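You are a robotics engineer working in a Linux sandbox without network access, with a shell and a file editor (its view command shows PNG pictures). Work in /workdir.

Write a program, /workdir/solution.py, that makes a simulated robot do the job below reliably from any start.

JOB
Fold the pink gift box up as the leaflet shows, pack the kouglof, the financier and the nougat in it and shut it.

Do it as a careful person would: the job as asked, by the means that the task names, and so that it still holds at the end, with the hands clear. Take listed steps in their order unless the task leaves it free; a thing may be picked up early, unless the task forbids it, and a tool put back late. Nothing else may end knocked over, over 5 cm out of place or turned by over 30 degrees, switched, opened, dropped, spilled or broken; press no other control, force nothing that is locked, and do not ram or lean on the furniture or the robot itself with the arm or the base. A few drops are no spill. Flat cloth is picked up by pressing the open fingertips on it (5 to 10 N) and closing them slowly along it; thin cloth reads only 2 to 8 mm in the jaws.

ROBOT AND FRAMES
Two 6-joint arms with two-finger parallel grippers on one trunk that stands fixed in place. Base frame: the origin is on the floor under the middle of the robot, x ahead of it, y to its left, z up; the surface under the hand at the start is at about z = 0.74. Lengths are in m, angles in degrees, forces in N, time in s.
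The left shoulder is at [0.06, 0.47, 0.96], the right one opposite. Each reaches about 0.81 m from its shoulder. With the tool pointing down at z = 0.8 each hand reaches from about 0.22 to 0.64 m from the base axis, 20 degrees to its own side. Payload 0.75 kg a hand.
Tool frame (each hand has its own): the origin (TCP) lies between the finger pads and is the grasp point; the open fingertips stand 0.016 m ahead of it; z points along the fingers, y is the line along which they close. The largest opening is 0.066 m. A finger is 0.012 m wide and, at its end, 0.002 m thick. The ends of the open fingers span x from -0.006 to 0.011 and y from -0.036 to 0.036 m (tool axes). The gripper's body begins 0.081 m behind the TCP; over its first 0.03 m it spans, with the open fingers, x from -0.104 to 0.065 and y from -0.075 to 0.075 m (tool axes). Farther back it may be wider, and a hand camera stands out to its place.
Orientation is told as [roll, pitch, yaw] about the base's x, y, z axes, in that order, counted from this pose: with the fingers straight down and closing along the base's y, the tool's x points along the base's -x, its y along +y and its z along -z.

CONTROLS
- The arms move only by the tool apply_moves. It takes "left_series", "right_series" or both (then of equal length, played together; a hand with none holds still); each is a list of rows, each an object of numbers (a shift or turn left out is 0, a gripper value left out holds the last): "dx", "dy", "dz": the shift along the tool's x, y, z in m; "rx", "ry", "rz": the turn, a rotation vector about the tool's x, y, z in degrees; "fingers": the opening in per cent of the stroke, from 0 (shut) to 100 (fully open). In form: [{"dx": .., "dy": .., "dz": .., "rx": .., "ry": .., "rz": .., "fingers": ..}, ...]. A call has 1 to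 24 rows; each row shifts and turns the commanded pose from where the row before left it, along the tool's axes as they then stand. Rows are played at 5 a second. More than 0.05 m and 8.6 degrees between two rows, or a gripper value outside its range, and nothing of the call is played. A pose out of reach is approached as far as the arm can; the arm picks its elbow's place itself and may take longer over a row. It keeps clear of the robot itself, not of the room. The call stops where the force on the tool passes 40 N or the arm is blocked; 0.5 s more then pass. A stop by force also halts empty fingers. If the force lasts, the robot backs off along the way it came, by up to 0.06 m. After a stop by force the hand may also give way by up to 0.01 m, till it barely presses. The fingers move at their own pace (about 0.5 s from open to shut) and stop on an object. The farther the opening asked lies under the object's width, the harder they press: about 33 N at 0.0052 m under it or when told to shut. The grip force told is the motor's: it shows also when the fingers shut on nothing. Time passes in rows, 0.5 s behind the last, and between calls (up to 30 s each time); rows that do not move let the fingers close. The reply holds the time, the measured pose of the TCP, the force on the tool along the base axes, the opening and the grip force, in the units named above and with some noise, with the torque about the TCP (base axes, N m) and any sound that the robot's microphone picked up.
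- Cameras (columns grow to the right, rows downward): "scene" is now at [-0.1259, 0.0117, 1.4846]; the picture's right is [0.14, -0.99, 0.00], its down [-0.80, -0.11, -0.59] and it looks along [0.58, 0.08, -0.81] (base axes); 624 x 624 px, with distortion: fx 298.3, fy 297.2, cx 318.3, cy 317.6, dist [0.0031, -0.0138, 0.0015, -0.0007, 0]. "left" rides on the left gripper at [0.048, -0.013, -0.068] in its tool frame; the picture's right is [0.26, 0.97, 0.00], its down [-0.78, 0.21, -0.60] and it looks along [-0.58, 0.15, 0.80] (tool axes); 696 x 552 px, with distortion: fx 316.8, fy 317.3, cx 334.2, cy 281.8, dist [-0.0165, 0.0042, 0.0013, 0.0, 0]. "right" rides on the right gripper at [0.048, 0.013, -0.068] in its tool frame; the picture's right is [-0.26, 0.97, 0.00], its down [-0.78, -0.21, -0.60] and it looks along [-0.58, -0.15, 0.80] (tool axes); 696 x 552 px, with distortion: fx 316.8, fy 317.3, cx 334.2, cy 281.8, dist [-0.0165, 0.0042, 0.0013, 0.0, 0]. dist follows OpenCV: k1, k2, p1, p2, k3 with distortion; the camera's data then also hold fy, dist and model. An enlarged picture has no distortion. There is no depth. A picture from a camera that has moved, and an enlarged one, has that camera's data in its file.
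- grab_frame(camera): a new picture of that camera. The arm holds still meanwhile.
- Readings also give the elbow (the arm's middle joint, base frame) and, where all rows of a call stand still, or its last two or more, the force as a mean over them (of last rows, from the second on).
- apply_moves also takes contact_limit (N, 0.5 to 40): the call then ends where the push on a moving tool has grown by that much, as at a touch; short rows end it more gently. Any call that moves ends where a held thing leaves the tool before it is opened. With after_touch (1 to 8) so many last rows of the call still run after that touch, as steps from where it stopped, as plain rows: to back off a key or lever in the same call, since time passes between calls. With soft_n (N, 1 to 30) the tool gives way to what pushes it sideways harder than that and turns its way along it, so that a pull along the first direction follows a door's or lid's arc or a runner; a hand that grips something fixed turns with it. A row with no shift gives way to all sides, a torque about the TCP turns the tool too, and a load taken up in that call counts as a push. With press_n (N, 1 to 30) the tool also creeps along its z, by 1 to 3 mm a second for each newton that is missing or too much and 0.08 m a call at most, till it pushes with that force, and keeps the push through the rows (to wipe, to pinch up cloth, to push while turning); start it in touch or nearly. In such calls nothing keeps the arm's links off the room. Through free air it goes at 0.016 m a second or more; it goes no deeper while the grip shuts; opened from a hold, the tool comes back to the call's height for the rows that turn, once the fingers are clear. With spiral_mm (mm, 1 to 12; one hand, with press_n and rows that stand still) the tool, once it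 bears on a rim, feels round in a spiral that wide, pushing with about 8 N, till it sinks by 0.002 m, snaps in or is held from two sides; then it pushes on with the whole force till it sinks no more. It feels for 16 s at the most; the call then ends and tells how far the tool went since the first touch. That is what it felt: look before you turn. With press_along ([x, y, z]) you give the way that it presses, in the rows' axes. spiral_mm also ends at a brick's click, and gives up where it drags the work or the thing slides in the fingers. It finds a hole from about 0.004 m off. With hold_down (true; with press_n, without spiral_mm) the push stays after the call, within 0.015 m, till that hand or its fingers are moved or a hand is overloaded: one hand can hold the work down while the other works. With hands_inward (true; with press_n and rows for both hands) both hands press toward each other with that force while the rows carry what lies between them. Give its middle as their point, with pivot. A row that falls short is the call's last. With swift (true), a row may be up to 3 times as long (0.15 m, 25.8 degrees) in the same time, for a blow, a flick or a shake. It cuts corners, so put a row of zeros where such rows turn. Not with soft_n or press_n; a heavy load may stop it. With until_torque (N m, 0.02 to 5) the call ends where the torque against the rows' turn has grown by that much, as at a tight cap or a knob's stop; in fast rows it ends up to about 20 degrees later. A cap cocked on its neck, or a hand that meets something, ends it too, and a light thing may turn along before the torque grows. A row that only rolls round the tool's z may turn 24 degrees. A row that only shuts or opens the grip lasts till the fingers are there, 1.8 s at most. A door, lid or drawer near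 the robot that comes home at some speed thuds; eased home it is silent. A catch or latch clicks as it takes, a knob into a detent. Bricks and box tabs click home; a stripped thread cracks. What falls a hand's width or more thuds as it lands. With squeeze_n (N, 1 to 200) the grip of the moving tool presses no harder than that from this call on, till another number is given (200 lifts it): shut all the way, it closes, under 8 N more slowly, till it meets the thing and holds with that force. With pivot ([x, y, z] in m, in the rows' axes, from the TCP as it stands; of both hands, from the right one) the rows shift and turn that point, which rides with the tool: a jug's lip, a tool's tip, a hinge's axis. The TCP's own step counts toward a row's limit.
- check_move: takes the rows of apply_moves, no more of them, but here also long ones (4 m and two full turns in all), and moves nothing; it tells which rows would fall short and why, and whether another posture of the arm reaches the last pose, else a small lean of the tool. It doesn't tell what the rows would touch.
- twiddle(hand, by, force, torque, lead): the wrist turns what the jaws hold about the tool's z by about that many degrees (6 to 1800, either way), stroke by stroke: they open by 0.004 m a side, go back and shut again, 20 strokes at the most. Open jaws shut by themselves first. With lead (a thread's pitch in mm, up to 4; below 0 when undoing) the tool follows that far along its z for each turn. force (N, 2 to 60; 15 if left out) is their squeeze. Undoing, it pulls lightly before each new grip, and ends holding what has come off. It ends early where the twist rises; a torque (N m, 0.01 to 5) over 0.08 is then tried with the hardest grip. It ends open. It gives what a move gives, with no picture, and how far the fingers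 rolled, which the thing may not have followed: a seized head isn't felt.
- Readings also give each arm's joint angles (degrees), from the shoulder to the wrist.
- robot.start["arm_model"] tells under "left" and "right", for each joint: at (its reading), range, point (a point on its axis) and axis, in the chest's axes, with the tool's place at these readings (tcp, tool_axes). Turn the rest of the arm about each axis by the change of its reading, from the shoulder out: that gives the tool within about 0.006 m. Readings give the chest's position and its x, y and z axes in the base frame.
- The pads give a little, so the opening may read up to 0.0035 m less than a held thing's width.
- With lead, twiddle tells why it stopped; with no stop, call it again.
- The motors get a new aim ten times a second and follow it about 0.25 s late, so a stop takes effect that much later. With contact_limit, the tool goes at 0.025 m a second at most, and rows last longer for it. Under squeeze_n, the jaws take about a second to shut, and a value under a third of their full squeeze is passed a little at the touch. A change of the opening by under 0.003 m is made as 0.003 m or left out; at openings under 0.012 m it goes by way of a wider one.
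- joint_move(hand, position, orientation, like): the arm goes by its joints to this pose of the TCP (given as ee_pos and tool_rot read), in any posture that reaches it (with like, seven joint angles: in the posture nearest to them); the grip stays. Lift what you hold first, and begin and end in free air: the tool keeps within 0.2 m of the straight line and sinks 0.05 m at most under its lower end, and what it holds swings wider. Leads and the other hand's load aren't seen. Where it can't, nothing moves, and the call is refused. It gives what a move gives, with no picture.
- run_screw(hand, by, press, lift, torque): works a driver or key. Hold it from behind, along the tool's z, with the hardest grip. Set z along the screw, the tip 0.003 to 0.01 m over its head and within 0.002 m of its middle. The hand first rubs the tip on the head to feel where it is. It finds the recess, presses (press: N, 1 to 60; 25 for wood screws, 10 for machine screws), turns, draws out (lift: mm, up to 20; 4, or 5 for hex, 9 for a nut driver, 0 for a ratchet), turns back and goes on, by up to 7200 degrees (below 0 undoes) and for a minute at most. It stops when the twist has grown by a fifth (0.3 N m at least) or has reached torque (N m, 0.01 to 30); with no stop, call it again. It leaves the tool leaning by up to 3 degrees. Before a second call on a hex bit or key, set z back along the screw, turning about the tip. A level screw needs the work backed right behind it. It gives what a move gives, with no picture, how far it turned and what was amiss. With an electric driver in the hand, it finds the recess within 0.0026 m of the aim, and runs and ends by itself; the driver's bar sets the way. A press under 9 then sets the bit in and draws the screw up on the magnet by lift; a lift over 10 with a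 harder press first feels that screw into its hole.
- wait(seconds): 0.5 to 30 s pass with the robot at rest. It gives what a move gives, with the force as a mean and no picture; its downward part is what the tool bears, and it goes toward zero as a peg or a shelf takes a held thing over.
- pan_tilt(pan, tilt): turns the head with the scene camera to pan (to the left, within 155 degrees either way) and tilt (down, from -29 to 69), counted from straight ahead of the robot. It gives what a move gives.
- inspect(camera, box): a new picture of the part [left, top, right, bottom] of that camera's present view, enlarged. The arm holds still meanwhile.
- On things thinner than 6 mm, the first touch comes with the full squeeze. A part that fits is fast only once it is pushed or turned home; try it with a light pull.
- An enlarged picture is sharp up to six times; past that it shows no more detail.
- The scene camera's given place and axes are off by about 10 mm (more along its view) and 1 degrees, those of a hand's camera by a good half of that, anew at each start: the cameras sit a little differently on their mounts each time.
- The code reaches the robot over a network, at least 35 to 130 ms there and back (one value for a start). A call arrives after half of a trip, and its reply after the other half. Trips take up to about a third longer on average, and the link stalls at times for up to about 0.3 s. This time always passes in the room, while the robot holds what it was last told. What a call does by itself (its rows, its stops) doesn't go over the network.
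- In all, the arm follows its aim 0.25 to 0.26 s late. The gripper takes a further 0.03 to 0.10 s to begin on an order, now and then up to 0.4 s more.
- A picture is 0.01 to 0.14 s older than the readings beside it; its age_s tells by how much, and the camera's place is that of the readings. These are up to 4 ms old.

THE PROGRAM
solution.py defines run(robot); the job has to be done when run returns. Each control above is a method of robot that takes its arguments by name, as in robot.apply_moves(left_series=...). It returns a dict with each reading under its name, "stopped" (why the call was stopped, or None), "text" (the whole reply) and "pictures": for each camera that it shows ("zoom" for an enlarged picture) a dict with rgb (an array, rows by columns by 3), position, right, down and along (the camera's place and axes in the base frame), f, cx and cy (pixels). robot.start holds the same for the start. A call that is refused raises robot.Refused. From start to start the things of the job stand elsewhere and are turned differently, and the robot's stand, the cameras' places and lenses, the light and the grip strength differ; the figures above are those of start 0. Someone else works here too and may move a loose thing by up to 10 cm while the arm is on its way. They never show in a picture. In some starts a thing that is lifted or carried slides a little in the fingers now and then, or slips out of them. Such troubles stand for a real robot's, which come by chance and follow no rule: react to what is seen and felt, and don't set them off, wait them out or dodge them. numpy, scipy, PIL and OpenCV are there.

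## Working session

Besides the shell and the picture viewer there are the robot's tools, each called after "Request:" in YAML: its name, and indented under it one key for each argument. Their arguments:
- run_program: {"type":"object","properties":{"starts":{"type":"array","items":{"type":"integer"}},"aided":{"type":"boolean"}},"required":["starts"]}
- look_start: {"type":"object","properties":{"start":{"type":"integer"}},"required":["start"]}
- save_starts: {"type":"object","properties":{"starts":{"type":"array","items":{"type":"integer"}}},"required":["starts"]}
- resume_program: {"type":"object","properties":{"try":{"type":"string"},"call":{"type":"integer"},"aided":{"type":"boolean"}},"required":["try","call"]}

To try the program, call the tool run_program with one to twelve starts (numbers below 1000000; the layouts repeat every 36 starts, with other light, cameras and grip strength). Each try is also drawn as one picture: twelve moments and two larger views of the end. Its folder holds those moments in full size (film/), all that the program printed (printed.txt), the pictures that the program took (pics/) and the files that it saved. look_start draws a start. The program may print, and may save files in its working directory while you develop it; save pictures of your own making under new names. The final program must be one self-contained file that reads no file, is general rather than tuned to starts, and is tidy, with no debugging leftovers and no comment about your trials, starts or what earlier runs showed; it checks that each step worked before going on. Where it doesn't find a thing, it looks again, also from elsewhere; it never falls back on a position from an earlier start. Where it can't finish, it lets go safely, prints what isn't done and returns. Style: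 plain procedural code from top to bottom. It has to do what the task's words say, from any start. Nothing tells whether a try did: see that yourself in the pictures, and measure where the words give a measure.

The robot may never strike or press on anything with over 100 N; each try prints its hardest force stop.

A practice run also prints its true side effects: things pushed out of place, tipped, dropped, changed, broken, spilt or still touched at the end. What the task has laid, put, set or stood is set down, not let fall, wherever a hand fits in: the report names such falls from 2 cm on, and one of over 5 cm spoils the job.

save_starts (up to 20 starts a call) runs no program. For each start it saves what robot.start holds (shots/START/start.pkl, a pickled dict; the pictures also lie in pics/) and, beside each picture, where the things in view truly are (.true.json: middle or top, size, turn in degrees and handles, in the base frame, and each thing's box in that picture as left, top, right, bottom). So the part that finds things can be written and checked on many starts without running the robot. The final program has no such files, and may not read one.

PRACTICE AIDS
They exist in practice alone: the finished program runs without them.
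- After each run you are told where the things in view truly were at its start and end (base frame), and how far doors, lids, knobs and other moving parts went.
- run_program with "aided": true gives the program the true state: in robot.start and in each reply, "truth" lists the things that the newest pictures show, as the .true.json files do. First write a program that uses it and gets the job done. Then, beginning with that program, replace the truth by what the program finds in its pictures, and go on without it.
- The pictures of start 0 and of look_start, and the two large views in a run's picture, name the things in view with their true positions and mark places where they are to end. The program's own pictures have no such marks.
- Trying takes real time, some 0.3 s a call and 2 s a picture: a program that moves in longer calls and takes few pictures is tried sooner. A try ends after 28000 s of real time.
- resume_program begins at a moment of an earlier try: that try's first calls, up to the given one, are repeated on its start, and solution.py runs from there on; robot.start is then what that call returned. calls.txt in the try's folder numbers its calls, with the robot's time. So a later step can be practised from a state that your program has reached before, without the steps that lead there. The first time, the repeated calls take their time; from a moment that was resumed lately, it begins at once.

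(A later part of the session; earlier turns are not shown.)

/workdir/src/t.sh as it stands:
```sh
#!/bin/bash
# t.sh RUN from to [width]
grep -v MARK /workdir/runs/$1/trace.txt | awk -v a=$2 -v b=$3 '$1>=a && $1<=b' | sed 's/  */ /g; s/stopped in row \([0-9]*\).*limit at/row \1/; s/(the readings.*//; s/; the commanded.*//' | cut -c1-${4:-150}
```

Request:
run_program:
  starts: [3,5,8,13,16]
  aided: true

```text
start 3: the program ran to its end; ended at 560 s after 346 calls; force stops 0; side effects: none; picture: runs/084_start3/film.png
truly, at the start (base frame, m): pink gift box middle [0.305, 0.18, 0.741], turned -99.0 degrees; kouglof middle [0.383, -0.097, 0.755], turned -81.0 degrees; pink gift box inside top [0.309, 0.18, 0.743], turned -99.0 degrees; financier middle [0.462, -0.085, 0.753], turned -81.0 degrees; nougat middle [0.541, -0.073, 0.754], turned -81.0 degrees; pink gift box right inner wall middle [0.274, -0.019, 0.741], turned to 0.0 degrees (shut 90.0, open 0.0); pink gift box right wall top middle [0.279, 0.012, 0.741], turned to -0.0 degrees (shut 90.0, open 0.0); gold cake dish middle [0.462, -0.085, 0.744], turned -81.0 degrees; pink gift box right back ear middle [0.364, 0.042, 0.741], turned to 0.0 degrees (shut 90.0, open 0.0); pink gift box right outer wall middle [0.284, 0.044, 0.741], turned to -0.0 degrees (shut 90.0, open 0.0); pink gift box right lid wing middle [0.445, 0.04, 0.741], turned to 0.0 degrees (shut 90.0, open 0.0); pink gift box back wall middle [0.384, 0.168, 0.741], turned to -0.0 degrees (shut 90.0, open 0.0); pink gift box left back ear middle [0.402, 0.294, 0.741], turned to 0.0 degrees (shut 90.0, open 0.0); pink gift box lid middle [0.462, 0.156, 0.741], turned to -0.0 degrees (shut 90.0, open 0.0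); pink gift box left outer wall middle [0.325, 0.316, 0.741], turned to -0.0 degrees (shut 90.0, open 0.0); pink gift box right front ear middle [0.207, 0.066, 0.741], turned to -0.0 degrees (shut 90.0, open 0.0)
truly, at the end (base frame, m): pink gift box middle [0.379, 0.201, 0.741], turned -112.0 degrees; kouglof middle [0.383, -0.097, 0.755], turned -81.0 degrees; pink gift box inside top [0.383, 0.199, 0.743], turned -112.0 degrees; financier middle [0.462, -0.085, 0.753], turned -81.0 degrees; nougat middle [0.541, -0.073, 0.754], turned -81.0 degrees; pink gift box left front ear middle [0.373, 0.34, 0.769], turned to -15.0 degrees (shut 90.0, open 0.0); twine spool middle [0.415, -0.34, 0.757], turned 180.0 degrees; pink gift box left inner wall middle [0.454, 0.386, 0.752], turned to 20.3 degrees (shut 90.0, open 0.0); pink gift box left wall top middle [0.443, 0.358, 0.742], turned to -0.0 degrees (shut 90.0, open 0.0); pink gift box front wall middle [0.331, 0.22, 0.77], turned to 89.1 degrees (shut 90.0, open 0.0); pink gift box left outer wall middle [0.431, 0.328, 0.742], turned to 0.1 degrees (shut 90.0, open 0.0); pink gift box left lid wing middle [0.508, 0.276, 0.84], turned to 0.0 degrees (shut 90.0, open 0.0); pink gift box left back ear middle [0.486, 0.294, 0.767], turned to -18.9 degrees (shut 90.0, open 0.0); pink gift box lid middle [0.464, 0.166, 0.839], turned to -23.5 degrees (shut 90.0, open 0.0); twine spool middle [0.535, -0.34, 0.757], turned 180.0 degrees; pink gift box tuck flap middle [0.503, 0.151, 0.902], turned to 2.6 degrees (shut 90.0, open 0.0)
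truly, parts that move: pink gift box right inner wall turns from 90 (shut) to 0 (open) degrees: 0 at the start, 0 to 42.6 on the way, 20.4 at the end; pink gift box right wall top turns from 90 (shut) to 0 (open) degrees: -0 at the start, -0.2 to 0.5 on the way, 0.3 at the end; pink gift box right back ear turns from 90 (shut) to 0 (open) degrees: 0 at the start, -39 to 0.1 on the way, -18.9 at the end; pink gift box right outer wall turns from 90 (shut) to 0 (open) degrees: -0 at the start, -0.1 to 0.1 on the way, -0 at the end; pink gift box right lid wing turns from 90 (shut) to 0 (open) degrees: 0 at the start, -11 to 0.1 on the way, -1.3 at the end; pink gift box back wall turns from 90 (shut) to 0 (open) degrees: -0 at the start, -0 to 149.5 on the way, 78.8 at the end; pink gift box left back ear turns from 90 (shut) to 0 (open) degrees: 0 at the start, -39 to 0 on the way, -18.9 at the end; pink gift box lid turns from 90 (shut) to 0 (open) degrees: -0 at the start, -49.5 to 42.7 on the way, -23.5 at the end
#339 NOT DONE stage 3 folding the front wall did not work

start 5: the program ran to its end; ended at 844 s after 497 calls; force stops 0; side effects: none; picture: runs/084_start5/film.png
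truly, at the start (base frame, m): pink gift box middle [0.388, 0.157, 0.741], turned -80.0 degrees; kouglof middle [0.633, -0.145, 0.755], turned 98.0 degrees; pink gift box inside top [0.392, 0.157, 0.743], turned -80.0 degrees; financier middle [0.554, -0.155, 0.753], turned 98.0 degrees; nougat middle [0.475, -0.166, 0.754], turned 98.0 degrees; twine spool middle [0.465, -0.34, 0.757], turned 180.0 degrees; pink gift box right inner wall middle [0.422, -0.042, 0.741], turned to 0.0 degrees (shut 90.0, open 0.0); gold cake dish middle [0.554, -0.155, 0.744], turned 98.0 degrees; pink gift box right wall top middle [0.417, -0.011, 0.741], turned to -0.0 degrees (shut 90.0, open 0.0); pink gift box right front ear middle [0.332, 0.018, 0.741], turned to -0.0 degrees (shut 90.0, open 0.0); pink gift box front wall middle [0.309, 0.143, 0.741], turned to 0.0 degrees (shut 90.0, open 0.0); pink gift box right outer wall middle [0.412, 0.021, 0.741], turned to -0.0 degrees (shut 90.0, open 0.0); twine spool middle [0.585, -0.34, 0.757], turned 180.0 degrees; pink gift box left front ear middle [0.289, 0.269, 0.741], turned to -0.0 degrees (shut 90.0, open 0.0); pink gift box right back ear middle [0.488, 0.044, 0.741], turned to 0.0 degrees (shut 90.0, open 0.0); pink gift box left outer wall middle [0.365, 0.292, 0.741], turned to -0.0 degrees (shut 90.0, open 0.0)
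truly, at the end (base frame, m): pink gift box middle [0.332, 0.111, 0.741], turned -79.0 degrees; kouglof middle [0.633, -0.145, 0.755], turned 98.0 degrees; pink gift box inside top [0.335, 0.112, 0.743], turned -79.0 degrees; financier middle [0.554, -0.155, 0.753], turned 98.0 degrees; nougat middle [0.475, -0.166, 0.754], turned 98.0 degrees; pink gift box left lid wing middle [0.391, 0.242, 0.843], turned to 0.0 degrees (shut 90.0, open 0.0); pink gift box left inner wall middle [0.295, 0.307, 0.751], turned to 20.3 degrees (shut 90.0, open 0.0); pink gift box left wall top middle [0.3, 0.278, 0.742], turned to -0.0 degrees (shut 90.0, open 0.0); pink gift box left back ear middle [0.368, 0.246, 0.768], turned to -16.9 degrees (shut 90.0, open 0.0); pink gift box left front ear middle [0.25, 0.225, 0.768], turned to -8.2 degrees (shut 90.0, open 0.0); twine spool middle [0.465, -0.34, 0.757], turned 180.0 degrees; pink gift box left outer wall middle [0.306, 0.246, 0.742], turned to 0.0 degrees (shut 90.0, open 0.0); pink gift box tuck flap middle [0.447, 0.132, 0.909], turned to 3.7 degrees (shut 90.0, open 0.0); pink gift box lid middle [0.412, 0.126, 0.843], turned to -23.0 degrees (shut 90.0, open 0.0); twine spool middle [0.585, -0.34, 0.757], turned 180.0 degrees; pink gift box back wall middle [0.385, 0.121, 0.771], turned to 83.9 degrees (shut 90.0, open 0.0)
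truly, parts that move: pink gift box right inner wall turns from 90 (shut) to 0 (open) degrees: 0 at the start, 0 to 68 on the way, 30.2 at the end; pink gift box right wall top turns from 90 (shut) to 0 (open) degrees: -0 at the start, -0.4 to 13.4 on the way, -0.3 at the end; pink gift box right front ear turns from 90 (shut) to 0 (open) degrees: -0 at the start, -20.7 to 157.5 on the way, 58.7 at the end; pink gift box front wall turns from 90 (shut) to 0 (open) degrees: 0 at the start, 0 to 145.4 on the way, 81.2 at the end; pink gift box right outer wall turns from 90 (shut) to 0 (open) degrees: -0 at the start, -0.1 to 71.6 on the way, 9.5 at the end; pink gift box left front ear turns from 90 (shut) to 0 (open) degrees: -0 at the start, -20.7 to -0 on the way, -8.2 at the end; pink gift box right back ear turns from 90 (shut) to 0 (open) degrees: 0 at the start, -35.8 to 141.2 on the way, 80.1 at the end; pink gift box left outer wall turns from 90 (shut) to 0 (open) degrees: -0 at the start, -0.1 to 0.2 on the way, 0 at the end
#490 NOT DONE stage 7 locking the right wall did not work

start 8: the program ran to its end; ended at 1332 s after 747 calls; force stops 1, the hardest at 45 N; side effects: wj kouglof broken; picture: runs/084_start8/film.png
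truly, at the start (base frame, m): pink gift box middle [0.377, 0.146, 0.741], turned -91.0 degrees; kouglof middle [0.586, -0.151, 0.755], turned 110.0 degrees; pink gift box inside top [0.381, 0.146, 0.743], turned -91.0 degrees; financier middle [0.51, -0.178, 0.753], turned 110.0 degrees; nougat middle [0.435, -0.205, 0.754], turned 110.0 degrees; pink gift box front wall middle [0.297, 0.148, 0.741], turned to 0.0 degrees (shut 90.0, open 0.0); pink gift box right front ear middle [0.295, 0.021, 0.741], turned to -0.0 degrees (shut 90.0, open 0.0); pink gift box back wall middle [0.458, 0.145, 0.741], turned to -0.0 degrees (shut 90.0, open 0.0); pink gift box left front ear middle [0.3, 0.275, 0.741], turned to -0.0 degrees (shut 90.0, open 0.0); pink gift box right outer wall middle [0.374, 0.009, 0.741], turned to -0.0 degrees (shut 90.0, open 0.0); pink gift box right inner wall middle [0.373, -0.055, 0.741], turned to 0.0 degrees (shut 90.0, open 0.0); pink gift box left outer wall middle [0.38, 0.284, 0.741], turned to -0.0 degrees (shut 90.0, open 0.0); pink gift box right wall top middle [0.374, -0.023, 0.741], turned to -0.0 degrees (shut 90.0, open 0.0); pink gift box right back ear middle [0.454, 0.018, 0.741], turned to 0.0 degrees (shut 90.0, open 0.0); pink gift box left wall top middle [0.38, 0.316, 0.741], turned to -0.0 degrees (shut 90.0, open 0.0); pink gift box left back ear middle [0.458, 0.272, 0.741], turned to 0.0 degrees (shut 90.0, open 0.0)
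truly, at the end (base frame, m): pink gift box middle [0.338, 0.106, 0.741], turned -88.0 degrees; pink gift box left wall top middle [0.333, 0.211, 0.8], turned to 88.4 degrees (shut 90.0, open 0.0); pink gift box left outer wall middle [0.333, 0.215, 0.771], turned to 89.5 degrees (shut 90.0, open 0.0); pink gift box left front ear middle [0.304, 0.21, 0.769], turned to 89.4 degrees (shut 90.0, open 0.0); pink gift box left inner wall middle [0.334, 0.207, 0.772], turned to 90.9 degrees (shut 90.0, open 0.0); pink gift box left lid wing middle [0.335, 0.199, 0.777], turned to 102.3 degrees (shut 90.0, open 0.0); pink gift box lid middle [0.338, 0.106, 0.797], turned to 91.5 degrees (shut 90.0, open 0.0); pink gift box front wall middle [0.286, 0.104, 0.77], turned to 89.3 degrees (shut 90.0, open 0.0); pink gift box tuck flap middle [0.289, 0.104, 0.769], turned to 88.1 degrees (shut 90.0, open 0.0); pink gift box back wall middle [0.389, 0.108, 0.771], turned to 91.2 degrees (shut 90.0, open 0.0); twine spool middle [0.465, -0.39, 0.757], turned 180.0 degrees; pink gift box right lid wing middle [0.343, 0.014, 0.777], turned to 102.4 degrees (shut 90.0, open 0.0); pink gift box right wall top middle [0.342, 0.001, 0.799], turned to 94.0 degrees (shut 90.0, open 0.0); pink gift box right inner wall middle [0.342, 0.005, 0.771], turned to 85.3 degrees (shut 90.0, open 0.0); pink gift box right front ear middle [0.313, 0.0, 0.769], turned to 89.4 degrees (shut 90.0, open 0.0); pink gift box right outer wall middle [0.342, -0.002, 0.771], turned to 89.5 degrees (shut 90.0, open 0.0)
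truly, parts that move: pink gift box front wall turns from 90 (shut) to 0 (open) degrees: 0 at the start, 0 to 147.2 on the way, 89.3 at the end; pink gift box right front ear turns from 90 (shut) to 0 (open) degrees: -0 at the start, -25.5 to 149.2 on the way, 89.4 at the end; pink gift box back wall turns from 90 (shut) to 0 (open) degrees: -0 at the start, -0 to 148.9 on the way, 91.2 at the end; pink gift box left front ear turns from 90 (shut) to 0 (open) degrees: -0 at the start, -25.5 to 151.2 on the way, 89.4 at the end; pink gift box right outer wall turns from 90 (shut) to 0 (open) degrees: -0 at the start, -0.1 to 90.4 on the way, 89.5 at the end; pink gift box right inner wall turns from 90 (shut) to 0 (open) degrees: 0 at the start, 0 to 110.2 on the way, 85.3 at the end; pink gift box left outer wall turns from 90 (shut) to 0 (open) degrees: -0 at the start, -0.1 to 90.5 on the way, 89.5 at the end; pink gift box right wall top turns from 90 (shut) to 0 (open) degrees: -0 at the start, -0.4 to 94.9 on the way, 94 at the end
#725 While shutting the lid: a move was stopped: stopped in row 2 (left hand): the force on the tool passed its limit at 45 N (the readings are from after the stop); the commanded pose is now the measured one.
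#747 END 1331.7 real 1899

start 13: the program ran to its end; ended at 1435 s after 832 calls; force stops 1, the hardest at 51 N; side effects: none; picture: runs/084_start13/film.png
truly, at the start (base frame, m): pink gift box middle [0.455, 0.234, 0.741], turned -52.0 degrees; kouglof middle [0.574, -0.133, 0.755], turned 65.0 degrees; pink gift box inside top [0.459, 0.237, 0.743], turned -52.0 degrees; financier middle [0.502, -0.099, 0.753], turned 65.0 degrees; nougat middle [0.43, -0.064, 0.754], turned 65.0 degrees; pink gift box front wall middle [0.392, 0.185, 0.741], turned to 0.0 degrees (shut 90.0, open 0.0); pink gift box left front ear middle [0.315, 0.285, 0.741], turned to -0.0 degrees (shut 90.0, open 0.0); pink gift box left outer wall middle [0.37, 0.342, 0.741], turned to -0.0 degrees (shut 90.0, open 0.0); gold cake dish middle [0.502, -0.099, 0.744], turned 65.0 degrees; pink gift box left wall top middle [0.35, 0.368, 0.741], turned to -0.0 degrees (shut 90.0, open 0.0); pink gift box left inner wall middle [0.331, 0.392, 0.741], turned to -0.0 degrees (shut 90.0, open 0.0); pink gift box left back ear middle [0.439, 0.383, 0.741], turned to 0.0 degrees (shut 90.0, open 0.0); pink gift box back wall middle [0.519, 0.284, 0.741], turned to -0.0 degrees (shut 90.0, open 0.0); twine spool middle [0.465, -0.29, 0.757], turned 180.0 degrees; pink gift box right front ear middle [0.472, 0.085, 0.741], turned to -0.0 degrees (shut 90.0, open 0.0); pink gift box right outer wall middle [0.541, 0.126, 0.741], turned to -0.0 degrees (shut 90.0, open 0.0)
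truly, at the end (base frame, m): pink gift box middle [0.35, 0.119, 0.741], turned -91.0 degrees; pink gift box left wall top middle [0.351, 0.224, 0.8], turned to 88.1 degrees (shut 90.0, open 0.0); pink gift box left outer wall middle [0.351, 0.228, 0.771], turned to 89.5 degrees (shut 90.0, open 0.0); pink gift box left front ear middle [0.322, 0.225, 0.769], turned to 89.4 degrees (shut 90.0, open 0.0); pink gift box left inner wall middle [0.351, 0.221, 0.772], turned to 91.2 degrees (shut 90.0, open 0.0); pink gift box left lid wing middle [0.352, 0.212, 0.777], turned to 102.2 degrees (shut 90.0, open 0.0); pink gift box lid middle [0.35, 0.119, 0.797], turned to 91.5 degrees (shut 90.0, open 0.0); pink gift box front wall middle [0.298, 0.12, 0.77], turned to 89.3 degrees (shut 90.0, open 0.0); pink gift box tuck flap middle [0.301, 0.12, 0.769], turned to 88.1 degrees (shut 90.0, open 0.0); pink gift box back wall middle [0.401, 0.119, 0.771], turned to 91.2 degrees (shut 90.0, open 0.0); pink gift box right lid wing middle [0.35, 0.027, 0.777], turned to 102.3 degrees (shut 90.0, open 0.0); pink gift box right wall top middle [0.349, 0.014, 0.799], turned to 94.7 degrees (shut 90.0, open 0.0); pink gift box right inner wall middle [0.349, 0.018, 0.771], turned to 84.6 degrees (shut 90.0, open 0.0); pink gift box right front ear middle [0.319, 0.015, 0.769], turned to 89.4 degrees (shut 90.0, open 0.0); twine spool middle [0.465, -0.29, 0.757], turned 180.0 degrees; pink gift box right outer wall middle [0.348, 0.011, 0.771], turned to 89.6 degrees (shut 90.0, open 0.0)
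truly, parts that move: pink gift box front wall turns from 90 (shut) to 0 (open) degrees: 0 at the start, 0 to 147 on the way, 89.3 at the end; pink gift box left front ear turns from 90 (shut) to 0 (open) degrees: -0 at the start, -25 to 147.3 on the way, 89.4 at the end; pink gift box left outer wall turns from 90 (shut) to 0 (open) degrees: -0 at the start, -0.1 to 90.5 on the way, 89.5 at the end; pink gift box left wall top turns from 90 (shut) to 0 (open) degrees: -0 at the start, -0.2 to 97.9 on the way, 88.1 at the end; pink gift box left inner wall turns from 90 (shut) to 0 (open) degrees: -0 at the start, -0 to 109 on the way, 91.2 at the end; pink gift box left back ear turns from 90 (shut) to 0 (open) degrees: 0 at the start, -28 to 148.5 on the way, 89.5 at the end; pink gift box back wall turns from 90 (shut) to 0 (open) degrees: -0 at the start, -0 to 147 on the way, 91.2 at the end; pink gift box right front ear turns from 90 (shut) to 0 (open) degrees: -0 at the start, -25 to 153.5 on the way, 89.4 at the end
#187 While tipping the right inner wall up: the left hand finds no hold.
#215 While tipping the right inner wall up: the left arm does not reach [390. 192. 742.].
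#808 While shutting the lid: a move was stopped: stopped in row 2 (left hand): the force on the tool passed its limit at 51 N (the readings are from after the stop); the commanded pose is now the measured one.
#832 END 1434.8 real 2045

start 16: the program ran to its end; ended at 992 s after 614 calls; force stops 3, the hardest at 45 N; side effects: wj parcel left inner is still touched; wj parcel flap is still touched; picture: runs/084_start16/film.png
truly, at the start (base frame, m): pink gift box middle [0.381, 0.31, 0.741], turned -92.0 degrees; kouglof middle [0.471, -0.126, 0.755], turned 70.0 degrees; pink gift box inside top [0.385, 0.31, 0.743], turned -92.0 degrees; financier middle [0.396, -0.099, 0.753], turned 70.0 degrees; nougat middle [0.321, -0.072, 0.754], turned 70.0 degrees; gold cake dish middle [0.396, -0.099, 0.744], turned 70.0 degrees; pink gift box right inner wall middle [0.375, 0.109, 0.741], turned to 0.0 degrees (shut 90.0, open 0.0); pink gift box right wall top middle [0.376, 0.14, 0.741], turned to -0.0 degrees (shut 90.0, open 0.0); pink gift box front wall middle [0.301, 0.312, 0.741], turned to 0.0 degrees (shut 90.0, open 0.0); pink gift box right outer wall middle [0.377, 0.173, 0.741], turned to -0.0 degrees (shut 90.0, open 0.0); pink gift box right front ear middle [0.298, 0.185, 0.741], turned to -0.0 degrees (shut 90.0, open 0.0); pink gift box left front ear middle [0.305, 0.44, 0.741], turned to -0.0 degrees (shut 90.0, open 0.0); pink gift box back wall middle [0.462, 0.308, 0.741], turned to -0.0 degrees (shut 90.0, open 0.0); pink gift box right back ear middle [0.456, 0.181, 0.741], turned to 0.0 degrees (shut 90.0, open 0.0); pink gift box left outer wall middle [0.385, 0.448, 0.741], turned to -0.0 degrees (shut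 90.0, open 0.0); twine spool middle [0.415, -0.29, 0.757], turned 180.0 degrees
truly, at the end (base frame, m): pink gift box middle [0.307, -0.355, 0.928], turned -5.0 degrees; kouglof middle [0.471, -0.126, 0.755], turned 70.0 degrees; pink gift box inside top [0.306, -0.352, 0.93], turned -5.0 degrees; financier middle [0.396, -0.099, 0.753], turned 70.0 degrees; nougat middle [0.321, -0.072, 0.754], turned 70.0 degrees; pink gift box front wall middle [0.295, -0.412, 0.939], turned to 89.9 degrees (shut 90.0, open 0.0); pink gift box right wall top middle [0.37, -0.378, 1.028], turned to 86.8 degrees (shut 90.0, open 0.0); pink gift box lid middle [0.251, -0.32, 1.033], turned to -10.8 degrees (shut 90.0, open 0.0); pink gift box right front ear middle [0.386, -0.398, 0.995], turned to 89.4 degrees (shut 90.0, open 0.0); pink gift box right inner wall middle [0.38, -0.371, 1.003], turned to 92.4 degrees (shut 90.0, open 0.0); pink gift box back wall middle [0.29, -0.312, 0.966], turned to 88.8 degrees (shut 90.0, open 0.0); pink gift box tuck flap middle [0.222, -0.347, 1.081], turned to 74.6 degrees (shut 90.0, open 0.0); pink gift box right outer wall middle [0.387, -0.371, 1.005], turned to 89.5 degrees (shut 90.0, open 0.0); pink gift box left front ear middle [0.203, -0.382, 0.893], turned to 89.8 degrees (shut 90.0, open 0.0); pink gift box right back ear middle [0.383, -0.342, 1.01], turned to 89.4 degrees (shut 90.0, open 0.0); pink gift box right lid wing middle [0.354, -0.329, 1.091], turned to -1.2 degrees (shut 90.0, open 0.0)
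truly, parts that move: pink gift box right inner wall turns from 90 (shut) to 0 (open) degrees: 0 at the start, 0 to 108.6 on the way, 92.4 at the end; pink gift box right wall top turns from 90 (shut) to 0 (open) degrees: -0 at the start, -0.4 to 94.7 on the way, 86.8 at the end; pink gift box front wall turns from 90 (shut) to 0 (open) degrees: 0 at the start, 0 to 151.3 on the way, 89.9 at the end; pink gift box right outer wall turns from 90 (shut) to 0 (open) degrees: -0 at the start, -0.1 to 90.7 on the way, 89.5 at the end; pink gift box right front ear turns from 90 (shut) to 0 (open) degrees: -0 at the start, -39.9 to 158.9 on the way, 89.4 at the end; pink gift box left front ear turns from 90 (shut) to 0 (open) degrees: -0 at the start, -39.9 to 151.8 on the way, 89.8 at the end; pink gift box back wall turns from 90 (shut) to 0 (open) degrees: -0 at the start, -0 to 146.4 on the way, 88.8 at the end; pink gift box right back ear turns from 90 (shut) to 0 (open) degrees: 0 at the start, -27.9 to 144.9 on the way, 89.4 at the end
#200 While tipping the right inner wall up: a move was stopped: stopped in row 8 (left hand): the force on the tool passed its limit at 41 N (the readings are from after the stop); the commanded pose is now the measured one.
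#220 While tipping the right inner wall up: a move was stopped: stopped in row 4 (left hand): the force on the tool passed its limit at 45 N (the readings are from after the stop); the commanded pose is now the measured one.
#477 While locking the right wall: a move was stopped: stopped in row 1 (left hand): the force on the tool passed its limit at 42 N (the readings are from after the stop); the commanded pose is now the measured one.
#611 While locking the left wall: the box is not in sight.
#614 NOT DONE stage 10 the box is not in sight
```

```bash
cd /workdir/src; ./t.sh 084_start8 660 900 135 | grep -v "look (.*) | q 0.[89][0-9] *$"; echo; ./t.sh 084_start13 770 900 135 | grep -v "look (.*) | q 0.[89][0-9] *$"
```

```text
 663 pressed r[102 -14 65 e 2 1 -1 F -0 1 19 g0]
 664 bend_flap left
 668 STOP stopped in row 6 (left hand): the held thing left the tool
 669 STOP stopped in row 2 (left hand): the held thing left the tool
 671 L16 (339 105 -86) flap 40 rt 95 ri 84 l[14 109 151 e 4 -5 3 F 1 0 2 g4] r[101 -18 64 e 0 -2 -2 F -2 0 13 g0]
 673 L17 (339 105 -86) lid -32 flap 86 l[14 114 146 e 4 4 11 F 2 2 10 g8] r[101 -18 64 e 0 -3 -2 F -2 -0 13 g0]
 675 peak (339 105 -86) l[14 114 145 e 4 4 10 F 2 3 9 g8] r[100 -18 64 e 0 -3 -2 F -1 -1 13 g0]
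 677 L19 (339 105 -86) lid -23 flap 47 l[-6 61 211 e -0 0 -2 F 3 3 -1 g30] r[100 -18 64 e 0 -3 -2 F -0 1 12 g0]
 678 look (339 105 -86) | q 0.91 rt 85!95
 688 look (339 105 -86) | q 0.93 rt 85!95
 690 pressed r[102 -16 64 e 2 -1 -1 F 3 1 20 g0]
 691 look (339 105 -86) | q 0.93 rt 85!94
 691 shut_lid
 697 L21 (340 105 -86) lid 62 flap 116 l[38 -6 83 e -2 -2 -0 F 1 -4 3 g61] r[103 -16 64 e 2 -1 -1 F 0 0 21 g0]
 699 L22 (340 105 -86) back 91 lid 64 flap 112 l[38 -12 75 e -2 9 1 F -0 5 5 g63] r[103 -16 64 e 2 -1 -1 F 2 -1 23 g0]
 701 L23 (338 104 -86) l[38 -15 75 e -2 6 1 F -2 1 7 g62] r[145 -15 123 e -1 -1 -1 F -3 2 -1 g0]
 703 L25 (338 105 -86) lid 79 flap 100 l[38 -19 67 e -2 8 5 F -2 1 14 g64] r[146 -16 123 e -1 -1 -1 F -3 3 -3 g0]
 705 L26 (335 106 -87) l[39 -27 102 e -1 0 -0 F -1 0 -2 g60] r[146 -16 123 e -0 -1 -1 F -4 2 -2 g0]
 712 look (335 106 -87) | q 0.92 flap 93!99 rt 85!94
 718 look (335 106 -87) | q 0.92 rt 85!94
 720 pressed r[105 -15 63 e 4 0 -3 F 2 0 20 g0]
 721 look (335 106 -87) | q 0.92 rt 85!94
 721 shut_lid
 725 STOP row 2 45 N 
 725 PRINT While shutting the lid: a move was stopped: row 2 45 N 
 725 withdraw
 733 look (338 106 -88) lid 92 flap 88 | q 0.94 
 733 press_lid
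 736 look (338 106 -88) | q 0.96 rt 85!94
 738 pressed l[-5 -40 58 e -5 -2 -3 F -1 -0 12 g0]
 740 peak (338 106 -88) l[-5 -40 58 e -5 -2 -3 F -1 0 13 g0]
 747 look (338 106 -88) | q 0.90 lid 84!92 flap 82!88 rt 85!94
 747 PRINT END 1331.7 real 1899

 771 L19 (342 129 -85) lid -17 flap 49 l[-6 62 212 e -0 1 -0 F 1 3 -1 g30] r[99 -18 64 e -1 -3 -1 F -1 0 15 g0]
 772 look (342 129 -85) | q 0.93 E [-2. -4.8 -0.9] lid -7!-17 rt 86!95
 772 shut_lid
 779 L21 (350 128 -89) lid 55 flap 116 l[37 -1 82 e -3 3 -1 F -1 -4 6 g61] r[99 -18 64 e -1 -3 -2 F -2 0 14 g0]
 781 L22 (350 128 -89) back 91 lid 61 flap 113 l[37 -7 76 e -3 14 3 F -2 5 8 g62] r[99 -18 64 e -1 -3 -1 F -2 0 14 g0]
 783 L23 (349 128 -89) l[38 -8 76 e -2 12 2 F -3 3 9 g62] r[142 -13 135 e -4 2 10 F -3 2 -2 g0]
 785 L25 (345 127 -89) lid 76 flap 103 l[37 -17 68 e -3 10 6 F -3 2 16 g63] r[143 -13 135 e -3 2 10 F -3 3 -2 g0]
 786 STOP stopped in row 3 (left hand): the held thing left the tool
 788 L26 (341 127 -89) l[39 -27 101 e -1 0 -1 F 0 1 -2 g60] r[145 -14 132 e -1 1 8 F 0 -0 0 g0]
 795 look (341 127 -89) | q 0.85 E [-4.7 -5.9 -1.9] rt 86!95
 798 look (341 127 -89) | q 0.94 E [-1.3 -3.9 -1.4]
 801 look (341 127 -89) | q 0.94 E [-1.4 -3.9 -1.4] rt 85!95
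 803 pressed r[102 -16 64 e 2 -1 -1 F -0 0 18 g0]
 804 look (341 128 -89) | q 0.93 E [-1.2 -4.2 -1.4] rt 85!95
 804 shut_lid
 808 STOP row 2 51 N 
 808 PRINT While shutting the lid: a move was stopped: row 2 51 N 
 808 withdraw
 818 look (350 119 -91) lid 92 flap 88 | q 0.95 
 818 press_lid
 821 look (350 119 -91) | q 0.99 rt 85!95
 823 pressed l[-3 -40 57 e -3 -2 -4 F -2 -1 11 g0]
 825 peak (350 119 -91) l[-3 -40 57 e -3 -2 -4 F -3 -0 12 g0]
 832 look (350 119 -91) | q 0.87 E [-3.7 -6. -0.9] lid 84!92 flap 81!88 rt 85!95
 832 PRINT END 1434.8 real 2045
```

```bash
cd /workdir; ls; ls src; wc -l src/*.py; ls -d runs/* 2>/dev/null | tail -20
```

```text
__pycache__
dev
pics
runs
shots
solution.py
src
start0
a_base.py
b_see.py
bz_things.py
c_cal.py
chk.py
cy_station.py
cz_room.py
d_ops.py
data.py
data2.py
dbg.py
dry.py
e_fold.py
ex.sh
f_pack.py
g_job.py
lay.py
mk.sh
off.py
old
remark.py
smap.py
t.sh
tr.sh
v1.py
vw.py
   319 src/a_base.py
   311 src/b_see.py
   126 src/bz_things.py
   116 src/c_cal.py
    36 src/chk.py
    57 src/cy_station.py
   112 src/cz_room.py
   176 src/d_ops.py
    16 src/data.py
    17 src/data2.py
   137 src/dbg.py
    56 src/dry.py
   373 src/e_fold.py
   196 src/f_pack.py
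   217 src/g_job.py
    22 src/lay.py
     4 src/off.py
    16 src/remark.py
    23 src/smap.py
    11 src/v1.py
    13 src/vw.py
  2354 total
runs/074_start8
runs/075_start8
runs/076_start8
runs/077_start8
runs/078_start8
runs/079_start8
runs/080_start10
runs/080_start13
runs/080_start16
runs/080_start3
runs/080_start5
runs/080_start8
runs/081_start8
runs/082_start8
runs/083_start5
runs/084_start13
runs/084_start16
runs/084_start3
runs/084_start5
runs/084_start8
```

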